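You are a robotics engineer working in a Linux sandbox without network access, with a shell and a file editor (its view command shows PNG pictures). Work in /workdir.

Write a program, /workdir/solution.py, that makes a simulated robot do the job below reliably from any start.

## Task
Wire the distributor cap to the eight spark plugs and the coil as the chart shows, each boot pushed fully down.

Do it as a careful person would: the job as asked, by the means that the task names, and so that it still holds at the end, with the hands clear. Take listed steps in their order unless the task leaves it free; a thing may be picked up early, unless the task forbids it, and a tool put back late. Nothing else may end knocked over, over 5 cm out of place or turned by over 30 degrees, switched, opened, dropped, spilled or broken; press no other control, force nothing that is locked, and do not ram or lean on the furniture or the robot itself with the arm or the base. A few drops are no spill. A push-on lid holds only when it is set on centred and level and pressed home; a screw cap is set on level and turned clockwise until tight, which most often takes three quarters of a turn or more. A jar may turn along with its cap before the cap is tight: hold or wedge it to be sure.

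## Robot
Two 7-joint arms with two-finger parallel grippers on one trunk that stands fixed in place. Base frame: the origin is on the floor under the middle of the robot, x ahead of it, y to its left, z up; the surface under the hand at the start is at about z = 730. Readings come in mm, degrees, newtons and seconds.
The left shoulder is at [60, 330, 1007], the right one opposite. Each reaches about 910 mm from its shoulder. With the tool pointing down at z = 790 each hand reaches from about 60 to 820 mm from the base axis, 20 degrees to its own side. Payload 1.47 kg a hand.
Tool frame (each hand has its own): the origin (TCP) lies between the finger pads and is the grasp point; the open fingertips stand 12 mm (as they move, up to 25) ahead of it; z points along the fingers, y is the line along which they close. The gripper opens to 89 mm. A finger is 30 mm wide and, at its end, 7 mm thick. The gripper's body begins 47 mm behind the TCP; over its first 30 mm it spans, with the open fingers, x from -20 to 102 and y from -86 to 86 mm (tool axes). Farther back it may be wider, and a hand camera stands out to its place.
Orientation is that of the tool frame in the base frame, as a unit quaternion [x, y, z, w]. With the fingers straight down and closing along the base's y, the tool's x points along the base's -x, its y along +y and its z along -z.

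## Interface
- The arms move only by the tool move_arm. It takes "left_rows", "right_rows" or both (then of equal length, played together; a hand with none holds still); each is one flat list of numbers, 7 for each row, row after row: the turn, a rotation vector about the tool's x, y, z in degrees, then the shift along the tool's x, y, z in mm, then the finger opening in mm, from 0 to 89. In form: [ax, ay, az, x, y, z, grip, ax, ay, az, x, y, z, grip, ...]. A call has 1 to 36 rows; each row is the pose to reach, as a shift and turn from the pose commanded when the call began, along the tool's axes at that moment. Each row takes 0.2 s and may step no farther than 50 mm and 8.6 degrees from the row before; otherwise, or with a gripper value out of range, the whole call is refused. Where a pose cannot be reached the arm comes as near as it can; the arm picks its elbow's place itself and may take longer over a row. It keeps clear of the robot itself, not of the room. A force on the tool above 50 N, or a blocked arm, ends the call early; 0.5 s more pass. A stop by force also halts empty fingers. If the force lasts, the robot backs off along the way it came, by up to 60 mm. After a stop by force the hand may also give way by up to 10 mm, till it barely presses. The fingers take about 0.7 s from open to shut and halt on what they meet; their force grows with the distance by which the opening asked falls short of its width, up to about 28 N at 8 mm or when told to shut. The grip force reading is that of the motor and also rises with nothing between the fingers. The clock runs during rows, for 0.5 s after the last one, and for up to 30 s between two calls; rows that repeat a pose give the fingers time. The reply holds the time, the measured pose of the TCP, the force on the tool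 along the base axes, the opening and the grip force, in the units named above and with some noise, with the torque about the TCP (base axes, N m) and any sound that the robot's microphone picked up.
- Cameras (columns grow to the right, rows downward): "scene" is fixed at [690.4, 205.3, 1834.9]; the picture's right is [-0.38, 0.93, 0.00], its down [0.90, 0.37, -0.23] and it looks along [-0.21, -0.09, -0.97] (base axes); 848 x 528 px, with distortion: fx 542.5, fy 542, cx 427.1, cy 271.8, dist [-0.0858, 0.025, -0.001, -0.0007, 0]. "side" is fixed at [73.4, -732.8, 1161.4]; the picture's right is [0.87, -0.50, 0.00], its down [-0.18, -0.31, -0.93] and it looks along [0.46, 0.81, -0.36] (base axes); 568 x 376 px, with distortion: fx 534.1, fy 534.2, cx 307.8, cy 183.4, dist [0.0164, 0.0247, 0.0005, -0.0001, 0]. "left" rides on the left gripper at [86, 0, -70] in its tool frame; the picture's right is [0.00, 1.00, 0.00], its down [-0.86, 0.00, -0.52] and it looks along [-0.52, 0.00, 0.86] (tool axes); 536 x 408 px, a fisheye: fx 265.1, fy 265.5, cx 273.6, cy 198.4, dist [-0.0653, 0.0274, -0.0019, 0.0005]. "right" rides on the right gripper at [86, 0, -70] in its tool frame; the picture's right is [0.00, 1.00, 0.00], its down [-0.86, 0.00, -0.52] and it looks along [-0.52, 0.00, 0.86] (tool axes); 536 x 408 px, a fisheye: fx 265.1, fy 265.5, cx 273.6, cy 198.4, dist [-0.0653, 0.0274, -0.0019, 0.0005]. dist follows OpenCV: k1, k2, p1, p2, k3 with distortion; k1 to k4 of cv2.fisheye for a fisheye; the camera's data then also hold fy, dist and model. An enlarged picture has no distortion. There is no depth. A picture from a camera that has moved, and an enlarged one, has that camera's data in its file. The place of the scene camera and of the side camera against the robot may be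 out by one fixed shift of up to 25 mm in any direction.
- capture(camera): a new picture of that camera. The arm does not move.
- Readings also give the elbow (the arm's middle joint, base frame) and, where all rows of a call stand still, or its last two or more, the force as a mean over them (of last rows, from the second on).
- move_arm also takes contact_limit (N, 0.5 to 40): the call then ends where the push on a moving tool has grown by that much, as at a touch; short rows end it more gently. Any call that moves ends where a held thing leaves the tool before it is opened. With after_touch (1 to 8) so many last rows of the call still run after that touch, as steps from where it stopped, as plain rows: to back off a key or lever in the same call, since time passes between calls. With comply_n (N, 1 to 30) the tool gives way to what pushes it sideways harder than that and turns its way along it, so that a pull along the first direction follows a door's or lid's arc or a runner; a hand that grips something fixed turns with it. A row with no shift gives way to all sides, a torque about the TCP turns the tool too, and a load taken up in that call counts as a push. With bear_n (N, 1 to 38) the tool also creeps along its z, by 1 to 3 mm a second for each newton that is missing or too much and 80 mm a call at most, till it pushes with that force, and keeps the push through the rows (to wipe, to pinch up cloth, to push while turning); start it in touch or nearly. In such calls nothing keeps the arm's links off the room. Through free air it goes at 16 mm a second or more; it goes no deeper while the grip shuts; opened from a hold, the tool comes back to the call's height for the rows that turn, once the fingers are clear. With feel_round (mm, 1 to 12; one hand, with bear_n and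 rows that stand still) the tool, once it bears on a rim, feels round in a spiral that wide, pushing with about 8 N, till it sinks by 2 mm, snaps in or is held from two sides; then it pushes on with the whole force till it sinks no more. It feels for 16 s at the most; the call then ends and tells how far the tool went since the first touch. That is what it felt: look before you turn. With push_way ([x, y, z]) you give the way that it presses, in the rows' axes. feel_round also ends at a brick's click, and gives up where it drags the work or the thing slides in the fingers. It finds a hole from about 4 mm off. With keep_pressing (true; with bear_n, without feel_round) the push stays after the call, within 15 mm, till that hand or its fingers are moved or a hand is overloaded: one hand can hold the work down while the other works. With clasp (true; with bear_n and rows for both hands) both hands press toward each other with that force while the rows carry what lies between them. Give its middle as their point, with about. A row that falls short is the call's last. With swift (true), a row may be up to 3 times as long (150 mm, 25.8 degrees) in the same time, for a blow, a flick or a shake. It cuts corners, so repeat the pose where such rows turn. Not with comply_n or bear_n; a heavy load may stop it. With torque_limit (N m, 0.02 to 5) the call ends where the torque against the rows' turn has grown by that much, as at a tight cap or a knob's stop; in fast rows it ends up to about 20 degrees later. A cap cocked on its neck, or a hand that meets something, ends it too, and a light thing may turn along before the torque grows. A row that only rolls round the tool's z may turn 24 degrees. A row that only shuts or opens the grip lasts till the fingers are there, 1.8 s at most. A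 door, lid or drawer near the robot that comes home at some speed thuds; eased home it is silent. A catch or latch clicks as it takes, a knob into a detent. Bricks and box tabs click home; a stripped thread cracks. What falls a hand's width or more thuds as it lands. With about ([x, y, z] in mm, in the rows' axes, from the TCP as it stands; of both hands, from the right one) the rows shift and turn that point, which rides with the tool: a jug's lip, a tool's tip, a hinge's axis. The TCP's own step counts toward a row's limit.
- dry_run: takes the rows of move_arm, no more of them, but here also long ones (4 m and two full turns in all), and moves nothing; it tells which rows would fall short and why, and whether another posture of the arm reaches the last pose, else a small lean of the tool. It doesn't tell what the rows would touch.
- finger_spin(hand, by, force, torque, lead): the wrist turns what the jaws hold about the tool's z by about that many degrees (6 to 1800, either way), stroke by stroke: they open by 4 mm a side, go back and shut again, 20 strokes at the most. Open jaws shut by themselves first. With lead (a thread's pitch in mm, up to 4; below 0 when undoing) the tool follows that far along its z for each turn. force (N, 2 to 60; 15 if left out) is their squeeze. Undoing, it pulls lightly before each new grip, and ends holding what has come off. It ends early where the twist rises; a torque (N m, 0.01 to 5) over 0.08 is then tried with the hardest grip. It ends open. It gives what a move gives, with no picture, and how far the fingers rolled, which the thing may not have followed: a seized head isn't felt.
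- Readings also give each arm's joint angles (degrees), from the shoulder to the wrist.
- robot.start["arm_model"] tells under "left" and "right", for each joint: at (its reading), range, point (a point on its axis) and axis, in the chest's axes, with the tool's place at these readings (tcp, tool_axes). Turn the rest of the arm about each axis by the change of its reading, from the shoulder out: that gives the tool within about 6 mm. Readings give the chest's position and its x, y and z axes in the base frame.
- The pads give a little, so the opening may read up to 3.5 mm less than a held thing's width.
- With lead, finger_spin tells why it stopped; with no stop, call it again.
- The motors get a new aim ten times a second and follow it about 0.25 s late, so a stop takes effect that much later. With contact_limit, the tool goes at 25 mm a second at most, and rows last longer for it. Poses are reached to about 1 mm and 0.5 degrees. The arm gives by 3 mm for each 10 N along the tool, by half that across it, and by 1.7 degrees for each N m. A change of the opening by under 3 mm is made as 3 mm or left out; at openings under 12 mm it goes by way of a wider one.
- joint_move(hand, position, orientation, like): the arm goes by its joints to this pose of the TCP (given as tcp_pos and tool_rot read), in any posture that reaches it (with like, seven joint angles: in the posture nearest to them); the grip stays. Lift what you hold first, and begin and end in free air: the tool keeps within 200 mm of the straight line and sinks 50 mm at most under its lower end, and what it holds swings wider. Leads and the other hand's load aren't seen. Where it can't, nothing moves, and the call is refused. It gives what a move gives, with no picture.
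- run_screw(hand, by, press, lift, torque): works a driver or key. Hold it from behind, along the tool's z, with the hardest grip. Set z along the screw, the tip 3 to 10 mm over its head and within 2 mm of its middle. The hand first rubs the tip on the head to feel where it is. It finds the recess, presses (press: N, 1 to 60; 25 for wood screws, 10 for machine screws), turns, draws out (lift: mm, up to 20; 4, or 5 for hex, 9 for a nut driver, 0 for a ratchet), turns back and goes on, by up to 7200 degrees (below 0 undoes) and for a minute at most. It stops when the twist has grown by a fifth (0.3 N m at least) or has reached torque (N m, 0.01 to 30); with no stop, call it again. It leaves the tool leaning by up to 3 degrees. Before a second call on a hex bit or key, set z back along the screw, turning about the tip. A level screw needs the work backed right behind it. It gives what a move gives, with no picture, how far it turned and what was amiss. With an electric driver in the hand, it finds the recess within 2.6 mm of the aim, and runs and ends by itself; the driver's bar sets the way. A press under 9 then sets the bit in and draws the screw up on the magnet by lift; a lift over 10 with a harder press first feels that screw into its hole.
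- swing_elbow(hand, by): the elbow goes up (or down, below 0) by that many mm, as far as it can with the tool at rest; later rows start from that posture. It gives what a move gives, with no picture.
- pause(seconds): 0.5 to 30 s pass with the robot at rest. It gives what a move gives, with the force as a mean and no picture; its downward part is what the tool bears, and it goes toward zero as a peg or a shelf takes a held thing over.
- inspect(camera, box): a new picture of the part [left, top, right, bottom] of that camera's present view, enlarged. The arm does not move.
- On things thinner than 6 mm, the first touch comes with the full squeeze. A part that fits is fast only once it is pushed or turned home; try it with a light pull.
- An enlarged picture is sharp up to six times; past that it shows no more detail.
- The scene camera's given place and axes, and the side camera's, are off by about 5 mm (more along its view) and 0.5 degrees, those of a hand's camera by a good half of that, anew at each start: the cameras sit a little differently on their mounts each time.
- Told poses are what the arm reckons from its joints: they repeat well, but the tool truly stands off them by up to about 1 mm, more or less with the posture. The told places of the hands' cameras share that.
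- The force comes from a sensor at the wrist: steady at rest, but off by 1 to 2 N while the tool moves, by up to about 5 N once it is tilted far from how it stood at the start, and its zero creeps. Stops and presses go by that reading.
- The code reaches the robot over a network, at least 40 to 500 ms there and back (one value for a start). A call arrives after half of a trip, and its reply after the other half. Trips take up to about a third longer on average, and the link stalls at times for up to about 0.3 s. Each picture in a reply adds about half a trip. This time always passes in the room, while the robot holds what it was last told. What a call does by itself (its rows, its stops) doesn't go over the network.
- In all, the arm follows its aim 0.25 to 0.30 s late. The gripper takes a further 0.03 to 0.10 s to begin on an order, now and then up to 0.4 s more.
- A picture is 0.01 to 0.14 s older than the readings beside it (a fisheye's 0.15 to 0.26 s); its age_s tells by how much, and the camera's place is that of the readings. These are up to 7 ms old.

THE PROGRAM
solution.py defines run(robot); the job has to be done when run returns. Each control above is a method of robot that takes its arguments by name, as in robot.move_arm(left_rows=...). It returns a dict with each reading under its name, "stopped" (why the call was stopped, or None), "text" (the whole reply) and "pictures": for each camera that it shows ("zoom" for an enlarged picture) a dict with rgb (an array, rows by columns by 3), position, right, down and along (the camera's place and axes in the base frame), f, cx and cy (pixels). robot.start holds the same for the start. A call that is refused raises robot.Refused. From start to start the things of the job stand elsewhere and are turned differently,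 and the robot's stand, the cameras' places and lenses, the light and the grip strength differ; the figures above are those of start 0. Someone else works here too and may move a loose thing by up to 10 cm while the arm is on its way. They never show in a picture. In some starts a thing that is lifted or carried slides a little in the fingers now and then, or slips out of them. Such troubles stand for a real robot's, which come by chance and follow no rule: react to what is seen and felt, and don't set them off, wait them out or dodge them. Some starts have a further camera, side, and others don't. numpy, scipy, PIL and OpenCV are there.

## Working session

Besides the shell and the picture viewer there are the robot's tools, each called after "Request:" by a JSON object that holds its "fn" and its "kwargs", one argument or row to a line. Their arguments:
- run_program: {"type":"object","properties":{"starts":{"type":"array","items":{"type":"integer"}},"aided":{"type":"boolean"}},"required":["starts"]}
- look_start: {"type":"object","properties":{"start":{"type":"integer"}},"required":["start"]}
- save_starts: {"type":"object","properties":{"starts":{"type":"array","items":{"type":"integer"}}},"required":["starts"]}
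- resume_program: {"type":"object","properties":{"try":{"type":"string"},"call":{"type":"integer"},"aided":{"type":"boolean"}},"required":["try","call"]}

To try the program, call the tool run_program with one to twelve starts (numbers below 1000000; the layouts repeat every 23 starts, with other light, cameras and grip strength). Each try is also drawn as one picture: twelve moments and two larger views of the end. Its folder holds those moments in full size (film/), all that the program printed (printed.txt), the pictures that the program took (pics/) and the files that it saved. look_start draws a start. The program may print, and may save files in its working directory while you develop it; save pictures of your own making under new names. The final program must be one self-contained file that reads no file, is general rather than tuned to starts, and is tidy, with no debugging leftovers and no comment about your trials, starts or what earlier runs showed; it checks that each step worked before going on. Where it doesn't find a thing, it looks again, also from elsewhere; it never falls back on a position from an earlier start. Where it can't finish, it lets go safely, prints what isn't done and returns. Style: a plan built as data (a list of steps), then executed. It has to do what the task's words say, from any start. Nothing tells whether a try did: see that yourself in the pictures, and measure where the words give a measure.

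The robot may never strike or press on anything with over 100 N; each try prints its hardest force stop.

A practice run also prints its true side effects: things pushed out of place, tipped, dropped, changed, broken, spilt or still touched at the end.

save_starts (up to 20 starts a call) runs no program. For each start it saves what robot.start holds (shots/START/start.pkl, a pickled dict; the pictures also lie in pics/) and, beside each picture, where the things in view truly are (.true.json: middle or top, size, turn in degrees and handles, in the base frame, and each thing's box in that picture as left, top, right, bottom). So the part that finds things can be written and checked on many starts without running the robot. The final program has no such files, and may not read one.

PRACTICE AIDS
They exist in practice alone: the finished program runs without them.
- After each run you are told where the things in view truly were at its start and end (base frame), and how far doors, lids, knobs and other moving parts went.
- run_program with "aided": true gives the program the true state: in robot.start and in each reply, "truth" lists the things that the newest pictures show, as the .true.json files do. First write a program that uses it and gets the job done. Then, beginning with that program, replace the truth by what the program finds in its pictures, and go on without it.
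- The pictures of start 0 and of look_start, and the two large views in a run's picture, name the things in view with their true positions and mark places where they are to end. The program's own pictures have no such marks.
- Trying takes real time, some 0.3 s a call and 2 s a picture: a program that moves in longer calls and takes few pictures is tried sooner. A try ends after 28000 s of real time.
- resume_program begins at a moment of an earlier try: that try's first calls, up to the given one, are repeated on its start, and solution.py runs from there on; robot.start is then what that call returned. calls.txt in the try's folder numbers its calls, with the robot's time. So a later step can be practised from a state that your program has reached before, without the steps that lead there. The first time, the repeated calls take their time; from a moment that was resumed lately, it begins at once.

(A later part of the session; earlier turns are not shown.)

```bash
cd /workdir && cat src/p4_bench.py
```

```text
# ---------------------------------------------------------------- the test bench
# Its frame has the origin on the table under the cap's middle, x toward the coil, y to the odd plugs.

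FIRING_ORDER = (1, 8, 4, 3, 6, 5, 7, 2)
TOWER_RING = 49.0
BRASS_HEIGHT = 96.5
CAP_TOP = 78.0
CAP_RADIUS = 62.0


@dataclass(frozen=True)
class Post:
    """A terminal. top is the height of its tip, seat that of a boot's mouth when it is fully down."""
    name: str
    x: float
    y: float
    top: float
    seat: float
    kind: Kind

    def at(self, height):
        return vec(self.x, self.y, height)


def bench_posts(first_tower):
    """All terminals by name; the towers go clockwise in firing order from the bearing of number 1."""
    posts = [Post("centre", 0, 0, 98, 81, BLACK), Post("coil", 110, 0, 97.2, 80.2, BLACK)]
    for step, number in enumerate(FIRING_ORDER):
        x, y, _ = TOWER_RING * heading(first_tower - 45 * step)
        posts.append(Post(f"tower {number}", x, y, 98, 81, BLACK))
        posts.append(Post(f"plug {number}", 45 * ((number - 1) // 2) - 50, 115 if number % 2 else -115, 95, 62, GREY))
    return {post.name: post for post in posts}


BRASS = np.array([TOWER_RING * heading(22.5 + 45 * i) for i in range(8)] + [vec(0, 0, 0), vec(110, 0, -0.8)]) + BRASS_HEIGHT * UP


def balls(points, radius):
    """Rows of x, y, z and radius."""
    points = np.reshape(points, (-1, 3))
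    return np.column_stack([points, np.full(len(points), radius)])


def rod(start, end, radius, spacing):
    return balls(np.linspace(start, end, int(length(np.subtract(end, start)) / spacing) + 2), radius)


def shell(low, high, spacing):
    """Points on the faces of a box."""
    points = grid(*(np.linspace(a, b, int((b - a) / spacing) + 2) for a, b in zip(low, high))).reshape(-1, 3)
    return points[np.any(np.isclose(points, low) | np.isclose(points, high), axis=1)]


def drum(x, radius, top):
    rings = [(r, top) for r in np.arange(radius, 0, -12)] + [(radius, z) for z in np.arange(top, 10, -14)]
    return [vec(x, 0, z) + r * heading(a) for r, z in rings for a in np.arange(0, 360, 600 / r)]


def bench_shape(posts):
    """The bench as a cloud of balls, with the room that the chart behind it may take up."""
    parts = [shell((-75, y, 5), (109, y + 60, 45), 9) for y in (99, -159)]
    parts += [grid(np.linspace(-99, 149, 26), np.linspace(-169, 169, 35), [5.0]), drum(0, CAP_RADIUS - 1, CAP_TOP - 1), drum(110, 29, 76)]
    shape = [balls(part, 1.0) for part in parts] + [balls(vec(-56, 46, 38), 21.0), balls(grid([-91, 141], [-161, 161], [7]), 7.0)]
    for post in posts.values():
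        shape += [rod(post.at(post.seat), post.at(post.top - 13), 7.0, 5), balls(post.at(post.top - 4), 4.0)]
        if post.kind is GREY:
            shape.append(balls(post.at(50), 11.0))
    shape += [rod((255 + 0.3 * z, -290, z), (255 + 0.3 * z, 290, z), 15.0, 30) for z in range(15, 280, 30)]
    return np.vstack(shape)


def boot_shape(boot):
    r = boot.kind.radius
    return rod(boot.point(r / 2), boot.point(boot.kind.length - r), r, 5)


def arch_shape(one, other, cable_length):
    """A fitted lead's cable, taken as half an ellipse between the necks of its boots."""
    start, end = (post.at(post.seat + post.kind.length) for post in (one, other))
    half = length(end - start) / 2
    rise = np.sqrt(max(2 * (cable_length / np.pi) ** 2 - half ** 2, 900))
    return balls([start + (end - start) * (1 - cos) / 2 + rise * sin * UP for cos, sin, _ in map(heading, range(0, 181, 5))], 4.0)


def brass_misses(view, spots, bench, camera=None):
    """For each brass terminal, the nearest spot seen and how far off it is in mm."""
    gaps = length(view.pixels(bench.out(BRASS), camera)[:, None] - spots) / view.scale(bench.out(BRASS[8]))
    return spots[gaps.argmin(1)], gaps.min(1)


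def rough_bench(view, target):
    """The bench's frame from one picture of the brass terminals, which lie as high as the target, or None."""
    spots = brass_spots(view, view.scale(target))
    if len(spots) < 8:
        return None
    rays = view.rays(spots)
    tips = view.pose.p + rays * ((target[2] - view.pose.p[2]) / rays[:, 2:])
    guesses = [Pose(tip - BRASS_HEIGHT * UP, turn(UP, yaw)) for tip in tips for yaw in range(-180, 180, 2)]
    costs = [np.minimum(brass_misses(view, spots, guess)[1], 8).sum() for guess in guesses]
    best = guesses[np.argmin(costs)]
    misses = brass_misses(view, spots, best)[1]
    return best if misses[-1] < 6 and np.sum(misses < 5) >= 8 else None


def adjust_bench(views, rough):
    """The bench's frame and the error of the camera's mount, from pictures of the terminals from all round.

    Each picture's own place is allowed a small error too.
    """
    spots = [brass_spots(view, view.scale(rough.out(BRASS[8]))) for view in views]
    seen = [(view, found) for view, found in zip(views, spots) if len(found)]
    spreads = np.repeat([np.inf, 3, 0.3, 0.6], [4, 3, 3, 3 * len(seen)])

    def unpack(x):
        error = Pose(x[4:7], turn(x[7:10], 1))
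        cameras = [view.pose.then(error).moved(shift) for (view, _), shift in zip(seen, x[10:].reshape(-1, 3))]
        return Pose(rough.p + x[:3], rough.R @ turn(UP, x[3])), error, cameras

    def misses(x, matches):
        bench, _, cameras = unpack(x)
        gaps = [(view.pixels(bench.out(BRASS), camera) - near)[ok] / view.scale(bench.out(BRASS[8]))
                for (view, _), camera, (near, ok) in zip(seen, cameras, matches)]
        return np.concatenate([np.vstack(gaps).ravel() / 0.15, x / spreads])

    x = np.zeros(len(spreads))
    for gate in (16, 8, 3, 1.5):
        bench, _, cameras = unpack(x)
        nearest = [brass_misses(view, found, bench, camera) for (view, found), camera in zip(seen, cameras)]
        matches = [(near, gaps < gate) for near, gaps in nearest]
        if sum(ok.sum() >= 6 for _, ok in matches) < 4:
            raise Trouble("the brass terminals do not show clearly enough")
        x = least_squares(misses, x, loss="soft_l1", x_scale="jac", args=(matches,)).x
    return unpack(x)[:2]


def first_tower(view, bench):
    """The bearing of the tower that the white label on the cap marks as number 1."""
    bearings = 22.5 + 45 * np.arange(8)
    patch = grid(np.arange(-5, 6.0), np.arange(-5, 6.0), [CAP_TOP]).reshape(-1, 3)
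    r, g, b = view.logs()
    white = above(b - r, -0.1, 0.05)
    shares = [view.at(white, bench.out(patch + 27 * heading(bearing))).mean() for bearing in bearings]
    if max(shares) < 0.5:
        raise Trouble("the label of tower 1 does not show")
    return bearings[np.argmax(shares)]
```

```bash
cd /workdir && cat src/p5_arms.py
```

```text
# ---------------------------------------------------------------- arms

ELBOW_SEEDS = [(20, 0, 0, 100, 0, 80), (5, -20, 0, 130, 0, 40), (40, -10, -10, 110, 0, 60), (-10, 20, 20, 100, -30, 70),
               (50, -10, -50, 110, -40, 70), (0, 20, -10, 90, 50, 70), (40, 20, -60, 100, 0, 80), (-30, 20, 40, 100, 20, 60)]
NOTHING = np.zeros((0, 4))


class Chain:
    """The seven joints of one arm; angles in degrees."""

    def __init__(self, start, hand):
        model = start["arm_model"][hand]
        chest = Pose(vec(*start["chest position"]), np.array(start["chest axes"], float).T)
        self.zero = vec(*model["at"])
        self.low, self.high = np.array(model["range"], float).T
        self.points = chest.out(model["point"])
        self.axes = unit(np.array(model["axis"]) @ chest.R.T)
        self.tool = Pose(chest.out(model["tcp"]), Rotation.from_matrix(chest.R @ np.array(model["tool_axes"]).T).as_matrix())

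    def place(self, joints):
        """The tool's pose, and a point and the axis of each joint."""
        turns = Rotation.from_rotvec(self.axes * (joints - self.zero)[:, None], degrees=True).as_matrix()
        R, shift = np.eye(3), np.zeros(3)
        points, axes = np.empty((7, 3)), np.empty((7, 3))
        for i in range(7):
            points[i], axes[i] = R @ self.points[i] + shift, R @ self.axes[i]
            R = R @ turns[i]
            shift = points[i] - R @ self.points[i]
        return Pose(shift, R).then(self.tool), points, axes

    def solve(self, goal, joints, tries=12):
        """The joints that reach the pose with the least change, or None."""
        for _ in range(tries):
            tool, points, axes = self.place(joints)
            error = np.append((goal.p - tool.p) / 300, np.radians(turn_vector(goal.R @ tool.R.T)))
            if length(error) < 2e-3:
                return joints
            slopes = np.vstack([np.cross(axes, tool.p - points).T / 300, axes.T])
            step = slopes.T @ np.linalg.solve(slopes @ slopes.T + 1e-3 * np.eye(6), error * min(1, 0.3 / length(error)))
            joints = np.clip(joints + np.degrees(step), self.low, self.high)
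        return None

    def follow(self, joints, poses):
        """The postures on the way through these poses, or None where the arm cannot follow."""
        postures = []
        for pose in poses:
            before, joints = joints, self.solve(pose, joints)
            if joints is None or abs(joints - before).max() > 30:
                return None
            postures.append(joints)
        return postures

    def margin(self, postures):
        """Degrees left to the nearest joint limit, a stretched elbow or a folded wrist."""
        q = np.reshape(postures, (-1, 7))
        return min((q - self.low).min(), (self.high - q).min(), q[:, 3].min() - 20, 145 - q[:, 5].max())


def fingertip(opening):
    return np.sqrt(55 ** 2 - (opening / 2 - 9) ** 2) - 30


def gripper_boxes(opening):
    """The gripper as boxes in the tool's frame, each a low and a high corner; the fingers come first."""
    half, tip = opening / 2, fingertip(opening)
    fingers = [((-15, half, tip - 40), (15, half + 7, tip)), ((-8, half, tip - 50), (8, half + 14, tip - 9)),
               ((-14, half, -55), (14, half + 25, tip - 42)), ((-9, half, -80), (9, 52 + 0.4 * opening, tip - 56))]
    mirrored = [((low[0], -high[1], low[2]), (high[0], -low[1], high[2])) for low, high in fingers]
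    body = [((-26, -50, -75), (26, 50, -47)), ((-36, -50, -150), (36, 50, -75)), ((-57, -19, -145), (-30, 19, -84)),
            ((76, -20, -107), (109, 20, -68)), ((36, -15, -150), (80, 15, -92))]
    return np.array(fingers + mirrored + body, float)


def box_gaps(boxes, points):
    """The distance of each point from the nearest box, below zero inside."""
    beyond = np.maximum(boxes[:, None, 0] - points, points - boxes[:, None, 1])
    return (length(np.maximum(beyond, 0)) + np.minimum(beyond.max(-1), 0)).min(0)


def link_balls(tool, points, axes):
    """The forearm and the wrist."""
    bend = points[4] + axes[4] * min(250.0, (points[3] - points[4]) @ axes[4])
    return np.vstack([rod(points[3], bend, 62, 50), rod(bend, points[4], 58, 50),
                      rod(points[4], tool.out((0, 0, -240)), 55, 40), rod(tool.out((0, 0, -240)), tool.out((0, 0, -180)), 45, 30)])


def gap_to(things, tool, boxes, links=None):
    """The least distance from a gripper, and from its arm's links, to a cloud of balls."""
    near = things[length(things[:, :3] - tool.out((0, 0, -60))) < 200 + things[:, 3]]
    gap = (box_gaps(boxes, tool.into(near[:, :3])) - near[:, 3]).min() if len(near) else 60.0
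    if links is not None:
        gap = min(gap, (cdist(links[:, :3], things[:, :3]) - links[:, 3:] - things[:, 3]).min())
    return min(gap, 60.0)


def steps(start, goal, count=None):
    count = count or step_count(start, goal)
    return [start.toward(goal, (i + 1) / count) for i in range(count)]


def step_count(start, goal, mm=40.0, degrees=7.5):
    shift, angle = start.gap(goal)
    return int(max(1, np.ceil(shift / mm), np.ceil(angle / degrees)))


def path_through(poses):
    return [poses[0]] + [pose for start, goal in zip(poses, poses[1:]) for pose in steps(start, goal)]


@dataclass
class Route:
    """Poses for one arm. At the later ones the other arm will have moved on; others, if given, stand in for it."""
    poses: list
    later: list = ()
    opening: float = None
    others: np.ndarray = None


class Arm:
    """One arm: its readings, what it was last told, its camera and what it holds."""

    def __init__(self, start, hand):
        self.hand = hand
        self.side = 1 if hand == "left" else -1
        self.chain = Chain(start, hand)
        self.read(start)
        self.aim = self.pose
        self.opening = min(self.width, 89.0)
        self.lens = View(start["pictures"][hand])
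        self.mount = self.pose.inverse().then(self.lens.pose)
        self.mount_error = Pose(np.zeros(3), np.eye(3))
        self.gains = np.ones(3, np.float32)
        self.bench = None
        self.held = None

    def read(self, reply):
        own = {key[len(self.hand) + 1:]: value for key, value in reply.items() if key.startswith(self.hand)}
        self.pose = Pose(vec(*own["tcp_pos"]), Rotation.from_quat(own["tool_rot"]).as_matrix())
        self.joints = vec(*own["joint angles"])
        self.force = vec(*own.get("mean force", own["wrist_force"]))
        self.width = own["gripper_width"]
        self.squeeze = own["grasp_force"]

    def facing(self, yaw, tilt):
        """An attitude against the bench, with the yaw mirrored for the right arm."""
        return (self.bench.R if self.bench else np.eye(3)) @ attitude(self.side * yaw, tilt)

    def viewpoint(self, target, R, distance, off_axis):
        """The tool pose whose camera has the target at that distance, that many degrees toward the fingers from z."""
        return Pose(target - R @ (self.mount.p + distance * turn((0, 1, 0), -off_axis) @ UP), R)

    def shape(self, joints=None, opening=None):
        """The whole arm as a cloud of balls."""
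        tool, points, axes = self.chain.place(self.joints if joints is None else joints)
        skin = np.vstack([shell(*box, 30) for box in gripper_boxes(opening or self.width)])
        return np.vstack([balls(tool.out(skin), 12.0), link_balls(tool, points, axes) + (0, 0, 0, 8), rod(points[1], points[3], 73, 50)])

    def detours(self, goal):
        """Postures to go through where the direct way to the goal is not free."""
        random = np.random.default_rng(0)
        middle = (self.joints + goal) / 2
        return [np.clip(middle + random.normal(size=7) * spread, self.chain.low + 8, self.chain.high - 8) for spread in range(10, 40)]


class Rig:
    """The robot's two arms, moved clear of the bench and of each other."""

    def __init__(self, robot):
        self.robot = robot
        self.left, self.right = self.arms = [Arm(robot.start, hand) for hand in ("left", "right")]
        self.table = 730.0
        self.stands = np.vstack([rod(arm.chain.points[1] - 280 * UP, arm.chain.points[1], 73, 50) for arm in self.arms])
        self.things = balls(grid(np.arange(300, 900, 60), np.arange(-420, 480, 60), [self.table + 60]), 50.0)
        self.cables = NOTHING
        self.heard = ""

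    def other(self, arm):
        return self.right if arm is self.left else self.left

    def read(self, reply, pressing=False):
        self.heard = " ".join(line for line in reply["text"].splitlines() if line.startswith("heard"))
        for arm in self.arms:
            arm.read(reply)
            if reply["stopped"] or not pressing:
                arm.aim = arm.pose
        for arm in self.arms:
            if arm.held and arm.width < arm.held.kind.radius:
                arm.held = None
                raise Trouble(f"the boot has slipped out of the {arm.hand} hand")
        return reply["stopped"]

    def wait(self, seconds, pressing=False):
        self.read(self.robot.pause(seconds=seconds), pressing)

    def gap(self, arm, postures, opening=None, others=None):
        """The least distance from the arm in these postures to the table, the bench and the other arm or other things."""
        boxes = gripper_boxes(opening or arm.width)
        corners = np.array([corner for box in boxes for corner in product(*box.T)])
        things = np.vstack([self.things, self.stands, self.other(arm).shape() if others is None else others])
        least = 60.0
        for joints in postures:
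            tool, points, axes = arm.chain.place(joints)
            links = link_balls(tool, points, axes)
            least = min(least, gap_to(things, tool, boxes, links), tool.out(corners)[:, 2].min() - self.table,
                        (links[:, 2] - links[:, 3]).min() - self.table)
        return least

    def ease(self, arm, joints, route):
        """How freely the arm goes from a posture along a route; below zero, it cannot."""
        soon = path_through(route.poses)
        postures = arm.chain.follow(joints, soon + path_through([soon[-1], *route.later]))
        if postures is None:
            return -100.0
        margin = arm.chain.margin(postures) - 3
        if margin < 0:
            return margin
        gap = min(self.gap(arm, postures[:len(soon)], route.opening, route.others),
                  self.gap(arm, postures[len(soon):], route.opening, NOTHING))
        return gap - 1 if gap < -1 else min(margin, 22) + min(gap + 1, 8)

    def postures(self, arm, route):
        """Postures at a route's first pose from which the arm can follow it, each with its ease, best first."""
        found = []
        for seed in ELBOW_SEEDS:
            guesses = [vec(*seed, wrist) for wrist in (-130, -45, 45, 130)]
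            guess = min(guesses, key=lambda joints: arm.chain.place(joints)[0].gap(route.poses[0])[1])
            joints = arm.chain.solve(route.poses[0], guess, 40)
            if joints is not None and all(abs(joints - other).max() > 8 for _, other in found):
                found.append((self.ease(arm, joints, route), joints))
        return sorted((item for item in found if item[0] >= 0), key=lambda item: -item[0])

    def play(self, paths, pressing=False, **options):
        """Plays equally long lists of poses, one for each arm given; returns why it was stopped, or None."""
        for first in range(0, len(next(iter(paths.values()))), 36):
            rows = {}
            for arm, path in paths.items():
                part = path[first:first + 36]
                rows[f"{arm.hand}_rows"] = [float(value) for pose in part for value in (
                    *turn_vector(arm.aim.R.T @ pose.R), *arm.aim.into(pose.p), arm.opening)]
                arm.aim = part[-1]
            stopped = self.read(self.robot.move_arm(**rows, **options), pressing)
            if stopped:
                return stopped
        return None

    def move(self, goals, speed=1.0):
        """Moves each arm given straight to its goal, starting and ending gently."""
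        count = max(step_count(arm.aim, goal, 30 * speed, 5.5 * min(speed, 1)) for arm, goal in goals.items())
        even = np.arange(1, count + 1) / count
        shares = even - 0.5 * np.sin(2 * np.pi * even) / (2 * np.pi)
        stopped = self.play({arm: [arm.aim.toward(goal, share) for share in shares] for arm, goal in goals.items()})
        for arm, goal in goals.items():
            if stopped or max(arm.pose.gap(goal)) > 8:
                raise Trouble(f"the {arm.hand} arm did not arrive: {stopped or 'out of reach'}")

    def is_free(self, arm, postures, wanted):
        """Whether the way keeps the wanted gap, cables included, or at least the gap that it has at its ends."""
        others = np.vstack([self.other(arm).shape(), self.cables])
        gaps = [self.gap(arm, part, None, others) for part in (postures, [postures[0], postures[-1]])]
        return gaps[0] > min(wanted, gaps[1] - 1)

    def swing_to(self, arm, *postures):
        """Goes by the joints through these postures if the way is high and free; tells whether it did."""
        postures = [arm.joints, *postures]
        goals = [arm.chain.place(joints)[0] for joints in postures]
        way = np.vstack([np.linspace(a, b, int(abs(b - a).max() / 6) + 2) for a, b in zip(postures, postures[1:])])
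        if min(goal.p[2] for goal in goals) < self.table + 150 or not self.is_free(arm, way, 15) or self.gap(arm, way) < 10:
            return False
        for goal, joints in zip(goals[1:], postures[1:]):
            try:
                stopped = self.read(self.robot.joint_move(
                    hand=arm.hand, position=goal.p.tolist(), orientation=Rotation.from_matrix(goal.R).as_quat().tolist(),
                    like=joints.tolist()))
            except self.robot.Refused:
                return False
            if stopped:
                raise Trouble(f"the {arm.hand} arm did not arrive: {stopped}")
        return True

    def try_travel(self, arm, route, detour=False):
        """Takes the arm to a route's first pose, in a posture from which it can follow it; tells whether it did."""
        goal = route.poses[0]
        way = arm.chain.follow(arm.joints, steps(arm.pose, goal))
        straight = -1
        if way and arm.chain.margin(way) > min(3, arm.chain.margin(arm.joints) - 1) and self.is_free(arm, [arm.joints, *way], 6):
            straight = self.ease(arm, way[-1], route)
        if straight < 20:
            for ease, joints in self.postures(arm, route):
                if straight < 0 or ease > straight + 6:
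                    if self.swing_to(arm, joints) or (detour and any(self.swing_to(arm, via, joints) for via in arm.detours(joints))):
                        straight = 0
                        break
        if straight >= 0 and max(arm.pose.gap(goal)) > 1:
            self.move({arm: goal})
        return straight >= 0

    def travel(self, arm, routes):
        """Takes the arm to the start of the first route that it can follow, and returns that route."""
        reachable = []
        for route in routes:
            if self.try_travel(arm, route):
                return route
            if self.postures(arm, route):
                reachable.append(route)
                if len(reachable) == 3:
                    break
        for _ in range(2 if reachable else 0):
            self.rise(arm)
            for detour, route in product((False, True), reachable):
                if self.try_travel(arm, route, detour):
                    return route
        raise Trouble(f"the {arm.hand} arm finds no free way")

    def rise(self, arm):
        """Takes the hand higher and back or toward its own side, if it can."""
        back, aside = -square_to(arm.pose.R[:, 2], UP), vec(0, arm.side, 0)
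        for up, out in product((130, 80, 40), (60 * back + 40 * aside, 80 * aside, 60 * back, 0 * back, 60 * heading(0))):
            goal = arm.pose.moved(up * UP + out)
            way = arm.chain.follow(arm.joints, steps(arm.pose, goal))
            if way and self.gap(arm, way) >= min(self.gap(arm, [arm.joints]), 10) - 1:
                return self.move({arm: goal})

    def view(self, arm, target, R, distance, radius, aspect=1.0, off_axis=22.0):
        """Takes the camera to a view of the target in that attitude, or as near to it as can be, and looks."""
        toward_shoulder = unit(np.cross(target - arm.chain.points[1], UP))
        sight = R @ turn((0, 1, 0), -off_axis) @ UP
        changes = sorted(product((0, 12, 25, 38), (0, 35, 70), (0, 25, -25, 60, -60, 180)), key=lambda c: 4 * c[0] + c[1] + abs(c[2]))
        self.travel(arm, [Route([arm.viewpoint(target, turn(toward_shoulder, lean) @ turn(sight, roll) @ R, distance + farther, off_axis)])
                          for lean, farther, roll in changes])
        return self.look(arm, target, radius, aspect)

    def grip(self, arm, opening, pressing=False):
        arm.opening = opening
        self.play({arm: [arm.aim]}, pressing)

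    def close_on(self, arm, boot):
        self.grip(arm, 0)
        if not boot.kind.radius < arm.width < 2 * boot.kind.radius + 2:
            width = arm.width
            self.grip(arm, 2 * boot.kind.radius + 10)
            self.move({arm: arm.pose.backed(70)})
            raise Trouble(f"the {arm.hand} fingers closed to {width:.0f} mm, which is not one boot")
        arm.held = boot.into(arm.pose)

    def release(self, arm, opening):
        arm.held = None
        self.grip(arm, opening)

    def feel(self, arm, shift, pace):
        """Shifts the hand by that many mm a row until it touches something; tells whether it did."""
        path = steps(arm.aim, arm.aim.moved(shift), int(length(shift) / pace) + 1)
        return self.play({arm: path}, contact_limit=3.0) is not None

    def look(self, arm, target, radius, aspect=1.0):
        """An enlarged picture from a hand's camera of what lies within that radius of the target, or None."""
        camera = arm.pose.then(arm.mount)
        middle = arm.lens.pixels(target, camera)
        half = vec(aspect, 1) * max(40, arm.lens.focal[0] * np.arctan2(radius, length(target - camera.p)))
        low, high = np.maximum(middle - half, 0), np.minimum(middle + half, arm.lens.size)
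        if np.any(high - low < 50) or angle_between(target - camera.p, camera.R[:, 2]) > 58:
            return None
        view = View(self.robot.inspect(camera=arm.hand, box=[int(v) for v in (*low, *high)])["pictures"]["zoom"])
        view.rgb *= arm.gains
        view.pose = view.pose.then(arm.mount_error)
        for hand in self.arms:
            boxes = gripper_boxes(hand.width)
            for low, high in boxes[:-2] if hand is arm else boxes:
                view.hide(hand.pose.out(shell(low - 0.8, high + 0.8, 30)))
        return view
```

```bash
cd /workdir && cat src/p6_job.py
```

```text
# ---------------------------------------------------------------- the job

CALIBRATION_VIEWS = [(180, -5, 200), (90, -70, 250), (90, -31, 200), (30, -5, 200), (20, 30, 300)]
CAP_SEARCH = [(470, 30), (470, 200), (470, -140), (620, 30), (340, 30)]
LEAD_SEARCH = {"red": [(-60, 280), (-60, 280), (100, 280)], "yellow": [(20, 420), (20, 420), (20, 280)]}
HANG_SPOTS = [(-115, 30), (-115, 70), (-115, -10), (-90, 30), (-140, 30), (-60, 30), (-90, 90), (-90, -40)]
TRIES = 6


@dataclass(frozen=True)
class Hold:
    """How a boot sits in the fingers; see grasp_pose. The first lean is the best."""
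    leans: tuple
    from_mouth: float
    depth: float
    camera: int


PLUG_HOLD = Hold((15, 5, 25), 28, 6, 1)
COIL_HOLD = Hold((35, 28), 16, 6, 1)
TOWER_HOLD = Hold((55,), 12, -2, -1)


@dataclass
class End:
    """One end of a lead: its post, the arm that fits it, and from which bearing the fingers best come."""
    post: Post
    arm: Arm
    hold: Hold
    bearing: float
    way: np.ndarray = None

    def grasp(self, boot, change=0):
        """The pose that takes this end's boot where it hangs."""
        hold, toward = self.hold, self.arm.bench.R @ heading(self.bearing + change)
        return grasp_pose(boot, toward, hold.leans[0], hold.from_mouth, hold.depth, hold.camera)

    @property
    def held(self):
        """How the boot sits in the hand, or will sit once it is taken."""
        upright = Boot(self.post.kind, np.zeros(3), -UP)
        return self.arm.held or upright.into(self.grasp(upright))

    def over(self, height, back=0.0):
        """The pose with the boot's mouth that high over the post's tip and that far short of it."""
        return placing_pose(self.held, self.arm.bench.out(self.post.at(self.post.top + height)) - back * self.way, self.way)

    def way_down(self):
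        seat = self.over(self.post.seat - self.post.top)
        return [self.over(125, 40), self.over(20, 30), self.over(12), seat, seat.backed(70), seat.backed(70).moved(70 * UP)]


@dataclass
class Lead:
    """The outer end goes to a plug or the coil, the inner one to the cap."""
    cable: str
    outer: End
    inner: End
    troubles: int = 0

    @property
    def length(self):
        return 270 if self.cable == "red" else 170


def grasp_pose(boot, toward, lean, from_mouth, depth, camera=1):
    """The tool pose that takes a boot from the side.

    The fingers come along toward, leaning back to the cable's side by lean. The middle of their tips ends
    from_mouth along the boot and depth past its axis. camera is 1 for the cable's side and -1 for the other.
    """
    toward = square_to(toward, boot.axis)
    cos, sin, _ = heading(lean)
    z, x = toward * cos + boot.axis * sin, camera * (toward * sin - boot.axis * cos)
    return Pose(boot.point(from_mouth) + depth * toward - fingertip(18) * z, np.column_stack([x, np.cross(z, x), z]))


def placing_pose(held, mouth, toward, axis=-UP):
    """The tool pose that has the held boot's mouth at a place, with the fingers coming along toward."""
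    def frame(along, across):
        across = square_to(across, along)
        return np.column_stack([along, across, np.cross(along, across)])

    R = frame(axis, toward) @ frame(held.axis, UP).T
    return Pose(mouth - R @ held.mouth, R)


def cube(middle, half, spacing=4.0):
    return middle + grid(*[np.arange(-h, h + 0.1, spacing) for h in np.broadcast_to(half, 3)]).reshape(-1, 3)


class Job:
    def __init__(self, robot):
        self.rig = Rig(robot)
        self.cap = None
        self.posts = {}
        self.fitted = set()
        self.arches = []

    # ------------------------------------------------------------ getting to know the bench

    def park(self, *arms):
        for arm in arms or sorted(self.rig.arms, key=lambda arm: -arm.pose.p[2]):
            self.rig.travel(arm, [Route([Pose(vec(400, 430 * arm.side, 1080), attitude(180, 0))])])

    def find_bench(self):
        rig = self.rig
        for x, y in CAP_SEARCH:
            arm = rig.left if y > 0 else rig.right
            target = vec(x, y, rig.table)
            self.cap = find_cap(rig.view(arm, target, attitude(180, -22), 440, 210, 1.3), rig.table)
            if self.cap is not None:
                if arm is rig.right:
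                    self.park(arm)
                return
            self.park(arm)
        raise Trouble("the distributor cap was not found")

    def calibrate(self, hand):
        """Measures where this arm finds the bench, and how its camera sits."""
        rig, arm = self.rig, getattr(self.rig, hand)
        arm.mount_error = Pose(np.zeros(3), np.eye(3))
        target = self.cap + BRASS_HEIGHT * UP
        gains = table_gains(rig.view(arm, target, attitude(180, -22), 340, 260, 1.3))
        if gains is not None:
            arm.gains = arm.gains * gains
        views = [rig.look(arm, target, 140)]
        rough = rough_bench(views[0], self.cap)
        if rough is None:
            raise Trouble("the cap's terminals do not show")
        self.set_bench(rough)
        arm.bench = rough
        target = rough.out((20, 0, BRASS_HEIGHT))
        for yaw, tilt, distance in CALIBRATION_VIEWS:
            views.append(rig.view(arm, target, arm.facing(yaw, tilt), distance, 110, off_axis=31))
        arm.bench, arm.mount_error = adjust_bench(views, rough)
        views[0].pose = views[0].pose.then(arm.mount_error)
        self.posts = bench_posts(first_tower(views[0], arm.bench))
        self.set_bench(arm.bench)
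        self.park(arm)

    def set_bench(self, bench):
        posts = self.posts or bench_posts(22.5)
        boots = [boot_shape(Boot(posts[name].kind, posts[name].at(posts[name].seat), -UP)) for name in self.fitted]
        shapes = np.vstack([bench_shape(posts), *boots]), np.vstack([NOTHING, *[arch_shape(*arch) for arch in self.arches]])
        self.rig.things, self.rig.cables = (np.column_stack([bench.out(shape[:, :3]), shape[:, 3]]) for shape in shapes)
        self.rig.table = bench.p[2]

    # ------------------------------------------------------------ taking a lead off the table

    def survey(self, arm, kind, cable, spot):
        """The loose boots of one kind round a spot on the arm's side, and the pictures that show them."""
        middle = vec(spot[0], arm.side * spot[1], 10)
        target = arm.bench.out(middle)
        views = []
        for roll in (24, -6):
            R = turn(arm.bench.R[:, 0], -arm.side * roll) @ arm.facing(180, -10)
            views.append(self.rig.view(arm, target, R, 370, 165, 1.35, 19))
        places = arm.bench.out(cube(middle + 28 * UP, (160, 200, 30)))
        fitted = arm.bench.out([self.posts[name].at(self.posts[name].top) for name in self.fitted] + [-999 * UP])
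        boots = []
        for boot in find_boots(views, kind, cable, places, most=12):
            boot = fit_boot(views, boot)
            taken = np.vstack([fitted, *[other.middle for other in boots]])
            if boot.score > 0.25 and boot.middle[2] > self.rig.table + 3 and length(taken - boot.middle).min() > 15:
                boots.append(boot)
        return boots, views

    def clutter(self, views, boot):
        """Balls where other cables and boots lie round this boot."""
        places = cube(boot.middle - 4 * UP, (45, 45, 0), 3)
        filled = np.min([view.at(np.max(list(view.layers.values()), 0), places) for view in views], 0) > 0.6
        own = cdist(places, boot.point(np.arange(0, boot.kind.length + 20, 4))).min(1) < boot.kind.radius + 2
        return balls(places[filled & ~own], 1.0)

    def grasps(self, hold, boot, clutter):
        """Ways to take a lying boot that keep clear of the bench, as cost, pose and opening, best first."""
        rig, found = self.rig, []
        for roll, lean, shift, spare in product((0, 10, -10, 20, -20, 35, -35, 50, -50), hold.leans, (0, -7), (16, 8)):
            opening = 2 * boot.kind.radius + spare
            boxes = gripper_boxes(opening)
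            toward = turn(boot.axis, roll) @ square_to(-UP, boot.axis)
            if toward[2] > -0.3 or hold.from_mouth + shift < 15:
                continue
            for depth in np.arange(hold.depth, 3 - 15 * heading(lean)[1], -1):
                pose = grasp_pose(boot, toward, lean, hold.from_mouth + shift, depth, hold.camera)
                lowest = pose.out([corner for box in boxes[[0, 4]] for corner in product(*box.T)])[:, 2].min()
                if lowest > rig.table + 1.5 and gap_to(rig.things, pose, boxes) > 0.5:
                    crowding = max(0, 2 - gap_to(clutter, pose, boxes))
                    cost = (abs(roll) + abs(lean - hold.leans[0])) / 5 - shift / 3 + (16 - spare) / 4 + (hold.depth - depth) / 2
                    found.append((cost + 2 * crowding, pose, opening))
                    break
        return sorted(found, key=lambda item: item[0])

    def look_closely(self, arm, boot, cable, grasp):
        """The boot as two near pictures show it, and those pictures."""
        views = []
        for roll in (22, -22):
            views.append(self.rig.view(arm, boot.middle, turn(boot.axis, roll) @ grasp.R, 215, 50, off_axis=24))
        axes = directions(600)
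        near = find_boots(views, boot.kind, cable, cube(boot.point(boot.kind.length), 20, 2.5), axes[axes @ boot.axis > 0.7])
        near = [found for found in near if length(found.middle - boot.middle) < 20]
        if not near:
            raise Trouble("the boot is no longer where it was seen")
        boot = fit_boot(views, near[0])
        resting = self.rig.table + boot.kind.radius
        if abs(boot.middle[2] - resting) < 4.5 and abs(boot.axis[2]) < 0.15:
            boot = at_height(views, boot, resting)
        return boot, views

    def pick(self, lead):
        """Takes a loose lead by its outer boot."""
        rig, arm, hold = self.rig, lead.outer.arm, lead.outer.hold
        self.park(rig.other(arm))
        rig.grip(arm, 89)
        for spot in LEAD_SEARCH[lead.cable]:
            boots, views = self.survey(arm, lead.outer.post.kind, lead.cable, spot)
            choices = []
            for boot in boots:
                for cost, grasp, opening in self.grasps(hold, boot, self.clutter(views, boot))[:3]:
                    if rig.postures(arm, Route([grasp.backed(100), grasp], opening=opening)):
                        x, y, _ = arm.bench.into(boot.middle)
                        choices.append((cost - 5 * boot.score - 0.01 * abs(y) + 0.02 * x, boot, grasp))
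                        break
            if choices:
                _, boot, grasp = min(choices, key=lambda item: item[0])
                return self.take(lead, *self.look_closely(arm, boot, lead.cable, grasp))
        raise Trouble(f"no {lead.cable} lead lies within reach")

    def take(self, lead, boot, views):
        rig, arm = self.rig, lead.outer.arm
        grasps = self.grasps(lead.outer.hold, boot, self.clutter(views, boot))[:12]
        route = rig.travel(arm, [Route([grasp.backed(100), grasp], opening=opening) for _, grasp, opening in grasps])
        grasp, arm.opening = route.poses[-1], route.opening
        rig.move({arm: grasp.backed(40)})
        near = [rig.look(arm, boot.middle, 45)]
        seen = at_height(near, fit_boot(near, boot), boot.middle[2])
        if seen.score < 0.35 or length(seen.middle - boot.middle) > 6:
            raise Trouble("the boot has moved")
        grasp = grasp.moved(seen.middle - boot.middle)
        rig.move({arm: grasp}, 0.4)
        rig.close_on(arm, Boot(boot.kind, boot.mouth + seen.middle - boot.middle, boot.axis))
        self.measure_held(arm)
        rig.move({arm: grasp.backed(100)})

    # ------------------------------------------------------------ getting both ends in hand

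    def choose_way(self, end, others):
        """Sets the direction from which the hand comes to its post; returns the arm's shape there."""
        rig, arm, post = self.rig, end.arm, end.post
        opening = 2 * post.kind.radius + 3
        seat = arm.bench.out(post.at(post.seat))
        near = np.vstack([rig.things, rig.cables[rig.cables[:, 2] < rig.table + 160]])
        near = near[length(near[:, :2] - seat[:2]) > 12]
        choices = []
        for change in range(-50, 51, 10):
            end.way = arm.bench.R @ heading(end.bearing + change)
            poses = end.way_down()
            for ease, joints in rig.postures(arm, Route(poses, opening=opening, others=NOTHING))[:1]:
                joints = arm.chain.follow(joints, path_through(poses[:4]))[-1]
                room = 2 * min(gap_to(near, poses[3], gripper_boxes(opening)), 3) + min(gap_to(others, poses[2], gripper_boxes(opening)), 5)
                choices.append((ease / 2 + room - abs(change) / 8, end.way, joints))
        if not choices:
            raise Trouble(f"the {arm.hand} arm cannot get at {post.name}")
        _, end.way, joints = max(choices, key=lambda item: item[0])
        log("   way", post.name, round(float(np.degrees(np.arctan2(*(end.way @ arm.bench.R)[1::-1])) - end.bearing)), [round(c[0]) for c in choices])
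        return arm.shape(joints, opening)

    def hang(self, lead, end, free):
        """Holds the lead by one end so that the free one hangs in front of the bench; returns how it should hang."""
        rig, arm = self.rig, end.arm
        inward = -arm.side * arm.bench.R[:, 1]
        axis = -UP * heading(40)[0] - inward * heading(40)[1]
        sag = 97 * inward - (lead.length - 70) * UP

        def hanging(x, y):
            neck = arm.bench.out((x, arm.side * y, 260))
            pose = placing_pose(arm.held, neck - sag + arm.held.kind.length * axis, arm.bench.R @ heading(end.bearing), axis)
            return pose, Boot(free.post.kind, neck - free.post.kind.length * UP, -UP)

        def routes():
            for x, y in np.roll(HANG_SPOTS, -lead.troubles, 0):
                pose, boot = hanging(x, y - 0.6 * arm.side * arm.bench.out((x, 0, 0))[1])
                route = Route([pose], end.way_down(), 2 * end.post.kind.radius, NOTHING)
                for _, joints in rig.postures(arm, route)[:1]:
                    if any(rig.postures(free.arm, catching) for catching in self.catching_routes(free, boot, arm.shape(joints))):
                        yield route

        if abs(arm.bench.into(arm.pose.p)[1]) > 180 and arm.pose.p[2] < rig.table + 200:
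            rig.travel(arm, [Route([hanging(x, y)[0]]) for x, y in product((-115, -60, -170, 0), (220, 170, 120))])
        rig.travel(arm, routes())
        self.measure_held(arm)
        neck = arm.held.out(arm.pose).point(arm.held.kind.length) + sag
        return Boot(free.post.kind, neck - free.post.kind.length * UP, -UP)

    def catching_routes(self, end, boot, others=None):
        grasps = [end.grasp(boot, change * end.arm.side) for change in (0, -15, 15, -30, -45)]
        return [Route([grasp.backed(70), grasp], end.way_down(), 2 * boot.kind.radius, others) for grasp in grasps]

    def catch(self, lead, holding, end):
        """Lets the free end of a lead hang from one hand, and takes it with the other."""
        rig, arm, kind = self.rig, end.arm, end.post.kind
        rig.grip(arm, 89)
        self.park(arm)
        self.choose_way(lead.outer, self.choose_way(lead.inner, NOTHING))
        boot = self.hang(lead, holding, end)

        def views_of(yaws, distance, radius):
            return [rig.view(arm, boot.middle, turn(UP, yaw * arm.side) @ end.grasp(boot).R, distance, radius) for yaw in yaws]

        views = views_of((-35, 5), 250, 85)
        axes = directions(400)
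        found = find_boots(views, kind, lead.cable, cube(boot.point(kind.length), 60), axes[axes[:, 2] < -0.6])
        if not found:
            raise Trouble("the hanging boot does not show")
        boot = fit_boot(views, found[0])
        boot = fit_boot(views_of((12, -28), 200, 40), boot)
        if boot.score < 0.4:
            raise Trouble("the hanging boot does not show clearly")
        arm.opening = 50
        grasp = rig.travel(arm, self.catching_routes(end, boot)).poses[-1]
        rig.move({arm: grasp}, 0.6)
        rig.look(arm, boot.middle, 40)
        rig.close_on(arm, boot)
        self.measure_held(arm)

    # ------------------------------------------------------------ fitting a lead

    def mouth(self, end):
        """Where the held boot's mouth is, from the tip of its post."""
        return end.arm.bench.into(end.arm.held.out(end.arm.pose).mouth) - end.post.at(end.post.top)

    def enter(self, end):
        """Lowers the boot over the post's tip and centres it there by feel."""
        rig, arm = self.rig, end.arm
        start = end.over(3)
        along = square_to(start.R[:, 2], UP)
        across = np.cross(UP, along)
        inside = 7 if end.post.kind is GREY else 3.5
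        for u, v in [(0, 0), (-2.5, 0), (2.5, 0), (0, 2.5), (0, -2.5), (-5, 0), (5, 0), (-3.5, 3), (3.5, 3), (-3.5, -3), (3.5, -3)]:
            rig.move({arm: start.moved(u * along + v * across)})
            zero = arm.force
            touched = rig.feel(arm, -(3 + inside) * UP, 1.5)
            log("   enter", end.post.name, u, v, touched, self.mouth(end), arm.force - zero, arm.width)
            if not touched:
                break
            rig.move({arm: arm.pose.moved(4 * UP)})
        else:
            raise Trouble(f"the boot does not go over the tip of {end.post.name}")
        for direction in (along, across):
            middle, walls = arm.pose, []
            for sign in (1, -1):
                touched = rig.feel(arm, direction * (sign * 8 + (middle.p - arm.pose.p) @ direction), 0.8)
                walls.append((arm.pose.p - middle.p) @ direction)
                log("   wall", end.post.name, sign, touched, "%.1f" % walls[-1], self.mouth(end), arm.force - zero, arm.width)
            rig.move({arm: middle.moved(np.mean(walls) * direction)})
        log("   CENTRE", end.post.name, "along %.1f across %.1f" % ((arm.pose.p - start.p) @ along, (arm.pose.p - start.p) @ across), self.mouth(end), arm.force - zero)
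        return zero

    def push_home(self, end, zero):
        """Pushes the boot straight down, giving way sideways; tells whether it snapped home."""
        rig, arm = self.rig, end.arm
        upright, snapped = arm.pose.R, False
        aim = arm.aim
        for _ in range(22):
            force = arm.force - zero
            if length(force) > 42 or (snapped and force[2] > 24):
                break
            shift = 0.2 * force * (1, 1, 0) - (4 if force[2] < 30 else 2.5) * UP
            aim = Pose(aim.p + shift, turn(turn_vector(upright @ arm.pose.R.T), 0.5) @ aim.R)
            stopped = rig.play({arm: [aim]}, pressing=True)
            snapped = snapped or "snap" in rig.heard
            log("   press", end.post.name, "lag", aim.p - arm.pose.p, "at", self.mouth(end) + end.post.top * UP, arm.force - zero,
                "tilt", turn_vector(arm.pose.R @ upright.T), arm.width, rig.heard)
            if stopped:
                break
        rig.play({arm: [arm.pose]})
        return snapped

    def fit(self, end):
        rig, arm = self.rig, end.arm
        rig.move({arm: end.over(12)})
        self.measure_held(arm)
        snapped = self.push_home(end, self.enter(end))
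        self.measure_held(arm)
        log("RESULT", end.post.name, snapped, self.mouth(end) + (end.post.top - end.post.seat) * UP)
        self.fitted.add(end.post.name)
        rig.release(arm, 2 * end.post.kind.radius + 7)
        rig.move({arm: arm.pose.backed(70)}, 0.6)
        self.set_bench(arm.bench)
        rig.look(arm, arm.bench.out(end.post.at(end.post.top + 3)), 40)

    def fit_inner(self, lead):
        outer, inner = lead.outer, lead.inner
        for height, back in ((125, 40), (20, 30)):
            self.rig.move({outer.arm: outer.over(height, back), inner.arm: inner.over(height, back)})
        self.fit(inner)

    def fit_outer(self, lead):
        self.fit(lead.outer)
        self.arches.append((lead.inner.post, lead.outer.post, lead.length))
        self.set_bench(lead.outer.arm.bench)
        for arm in (lead.outer.arm, lead.inner.arm):
            self.rig.rise(arm)

    def pull_off(self, lead):
        raise Trouble("lost the outer end")

    def next_step(self, lead):
        """What to do with a lead, from what the hands hold and which ends are on their posts."""
        outer, inner = lead.outer, lead.inner
        if inner.post.name in self.fitted:
            return (self.fit_outer, lead) if outer.arm.held else (self.pull_off, lead)
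        if outer.arm.held and inner.arm.held:
            return self.fit_inner, lead
        if outer.arm.held:
            return self.catch, lead, outer, inner
        if inner.arm.held:
            return self.catch, lead, inner, outer
        return self.pick, lead

    def wire(self, cable, outer, inner):
        rig, outer, inner = self.rig, self.posts[outer], self.posts[inner]
        arm = rig.left if outer.y > 0 else rig.right
        lead = Lead(cable, End(outer, arm, PLUG_HOLD if outer.kind is GREY else COIL_HOLD, -90 * arm.side),
                    End(inner, rig.other(arm), TOWER_HOLD, 0))
        while not {outer.name, inner.name} <= self.fitted:
            step, *arguments = self.next_step(lead)
            try:
                step(*arguments)
            except Trouble as trouble:
                print(f"{inner.name} to {outer.name}: {trouble}")
                lead.troubles += 1
                if lead.troubles >= TRIES:
                    for arm in rig.arms:
                        if arm.held:
                            rig.release(arm, 40)
                            rig.move({arm: arm.pose.backed(70)})
                    return
        snap("s_" + inner.name.replace(" ", ""))

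    def measure_held(self, arm):
        for eye in self.rig.arms:
            target = arm.held.out(arm.pose).point(12)
            if eye is arm or (length(eye.pose.p - target) < 250 and arm.pose.p[2] < self.rig.table + 160):
                self.rig.look(eye, target, 38)


PLAN = [
    (Job.park,),
    (Job.find_bench,),
    (Job.calibrate, "left"),
    (Job.calibrate, "right"),
    (Job.wire, "red", "plug 6", "tower 6"),
    (Job.wire, "red", "plug 3", "tower 3"),
    (Job.wire, "yellow", "coil", "centre"),
    (Job.wire, "red", "plug 5", "tower 5"),
    (Job.wire, "red", "plug 4", "tower 4"),
    (Job.wire, "red", "plug 7", "tower 7"),
    (Job.wire, "red", "plug 8", "tower 8"),
    (Job.wire, "red", "plug 1", "tower 1"),
    (Job.wire, "red", "plug 2", "tower 2"),
    (Job.park,),
]


def run(robot):
    job = Job(robot)
    for action, *arguments in PLAN:
        action(job, *arguments)
```

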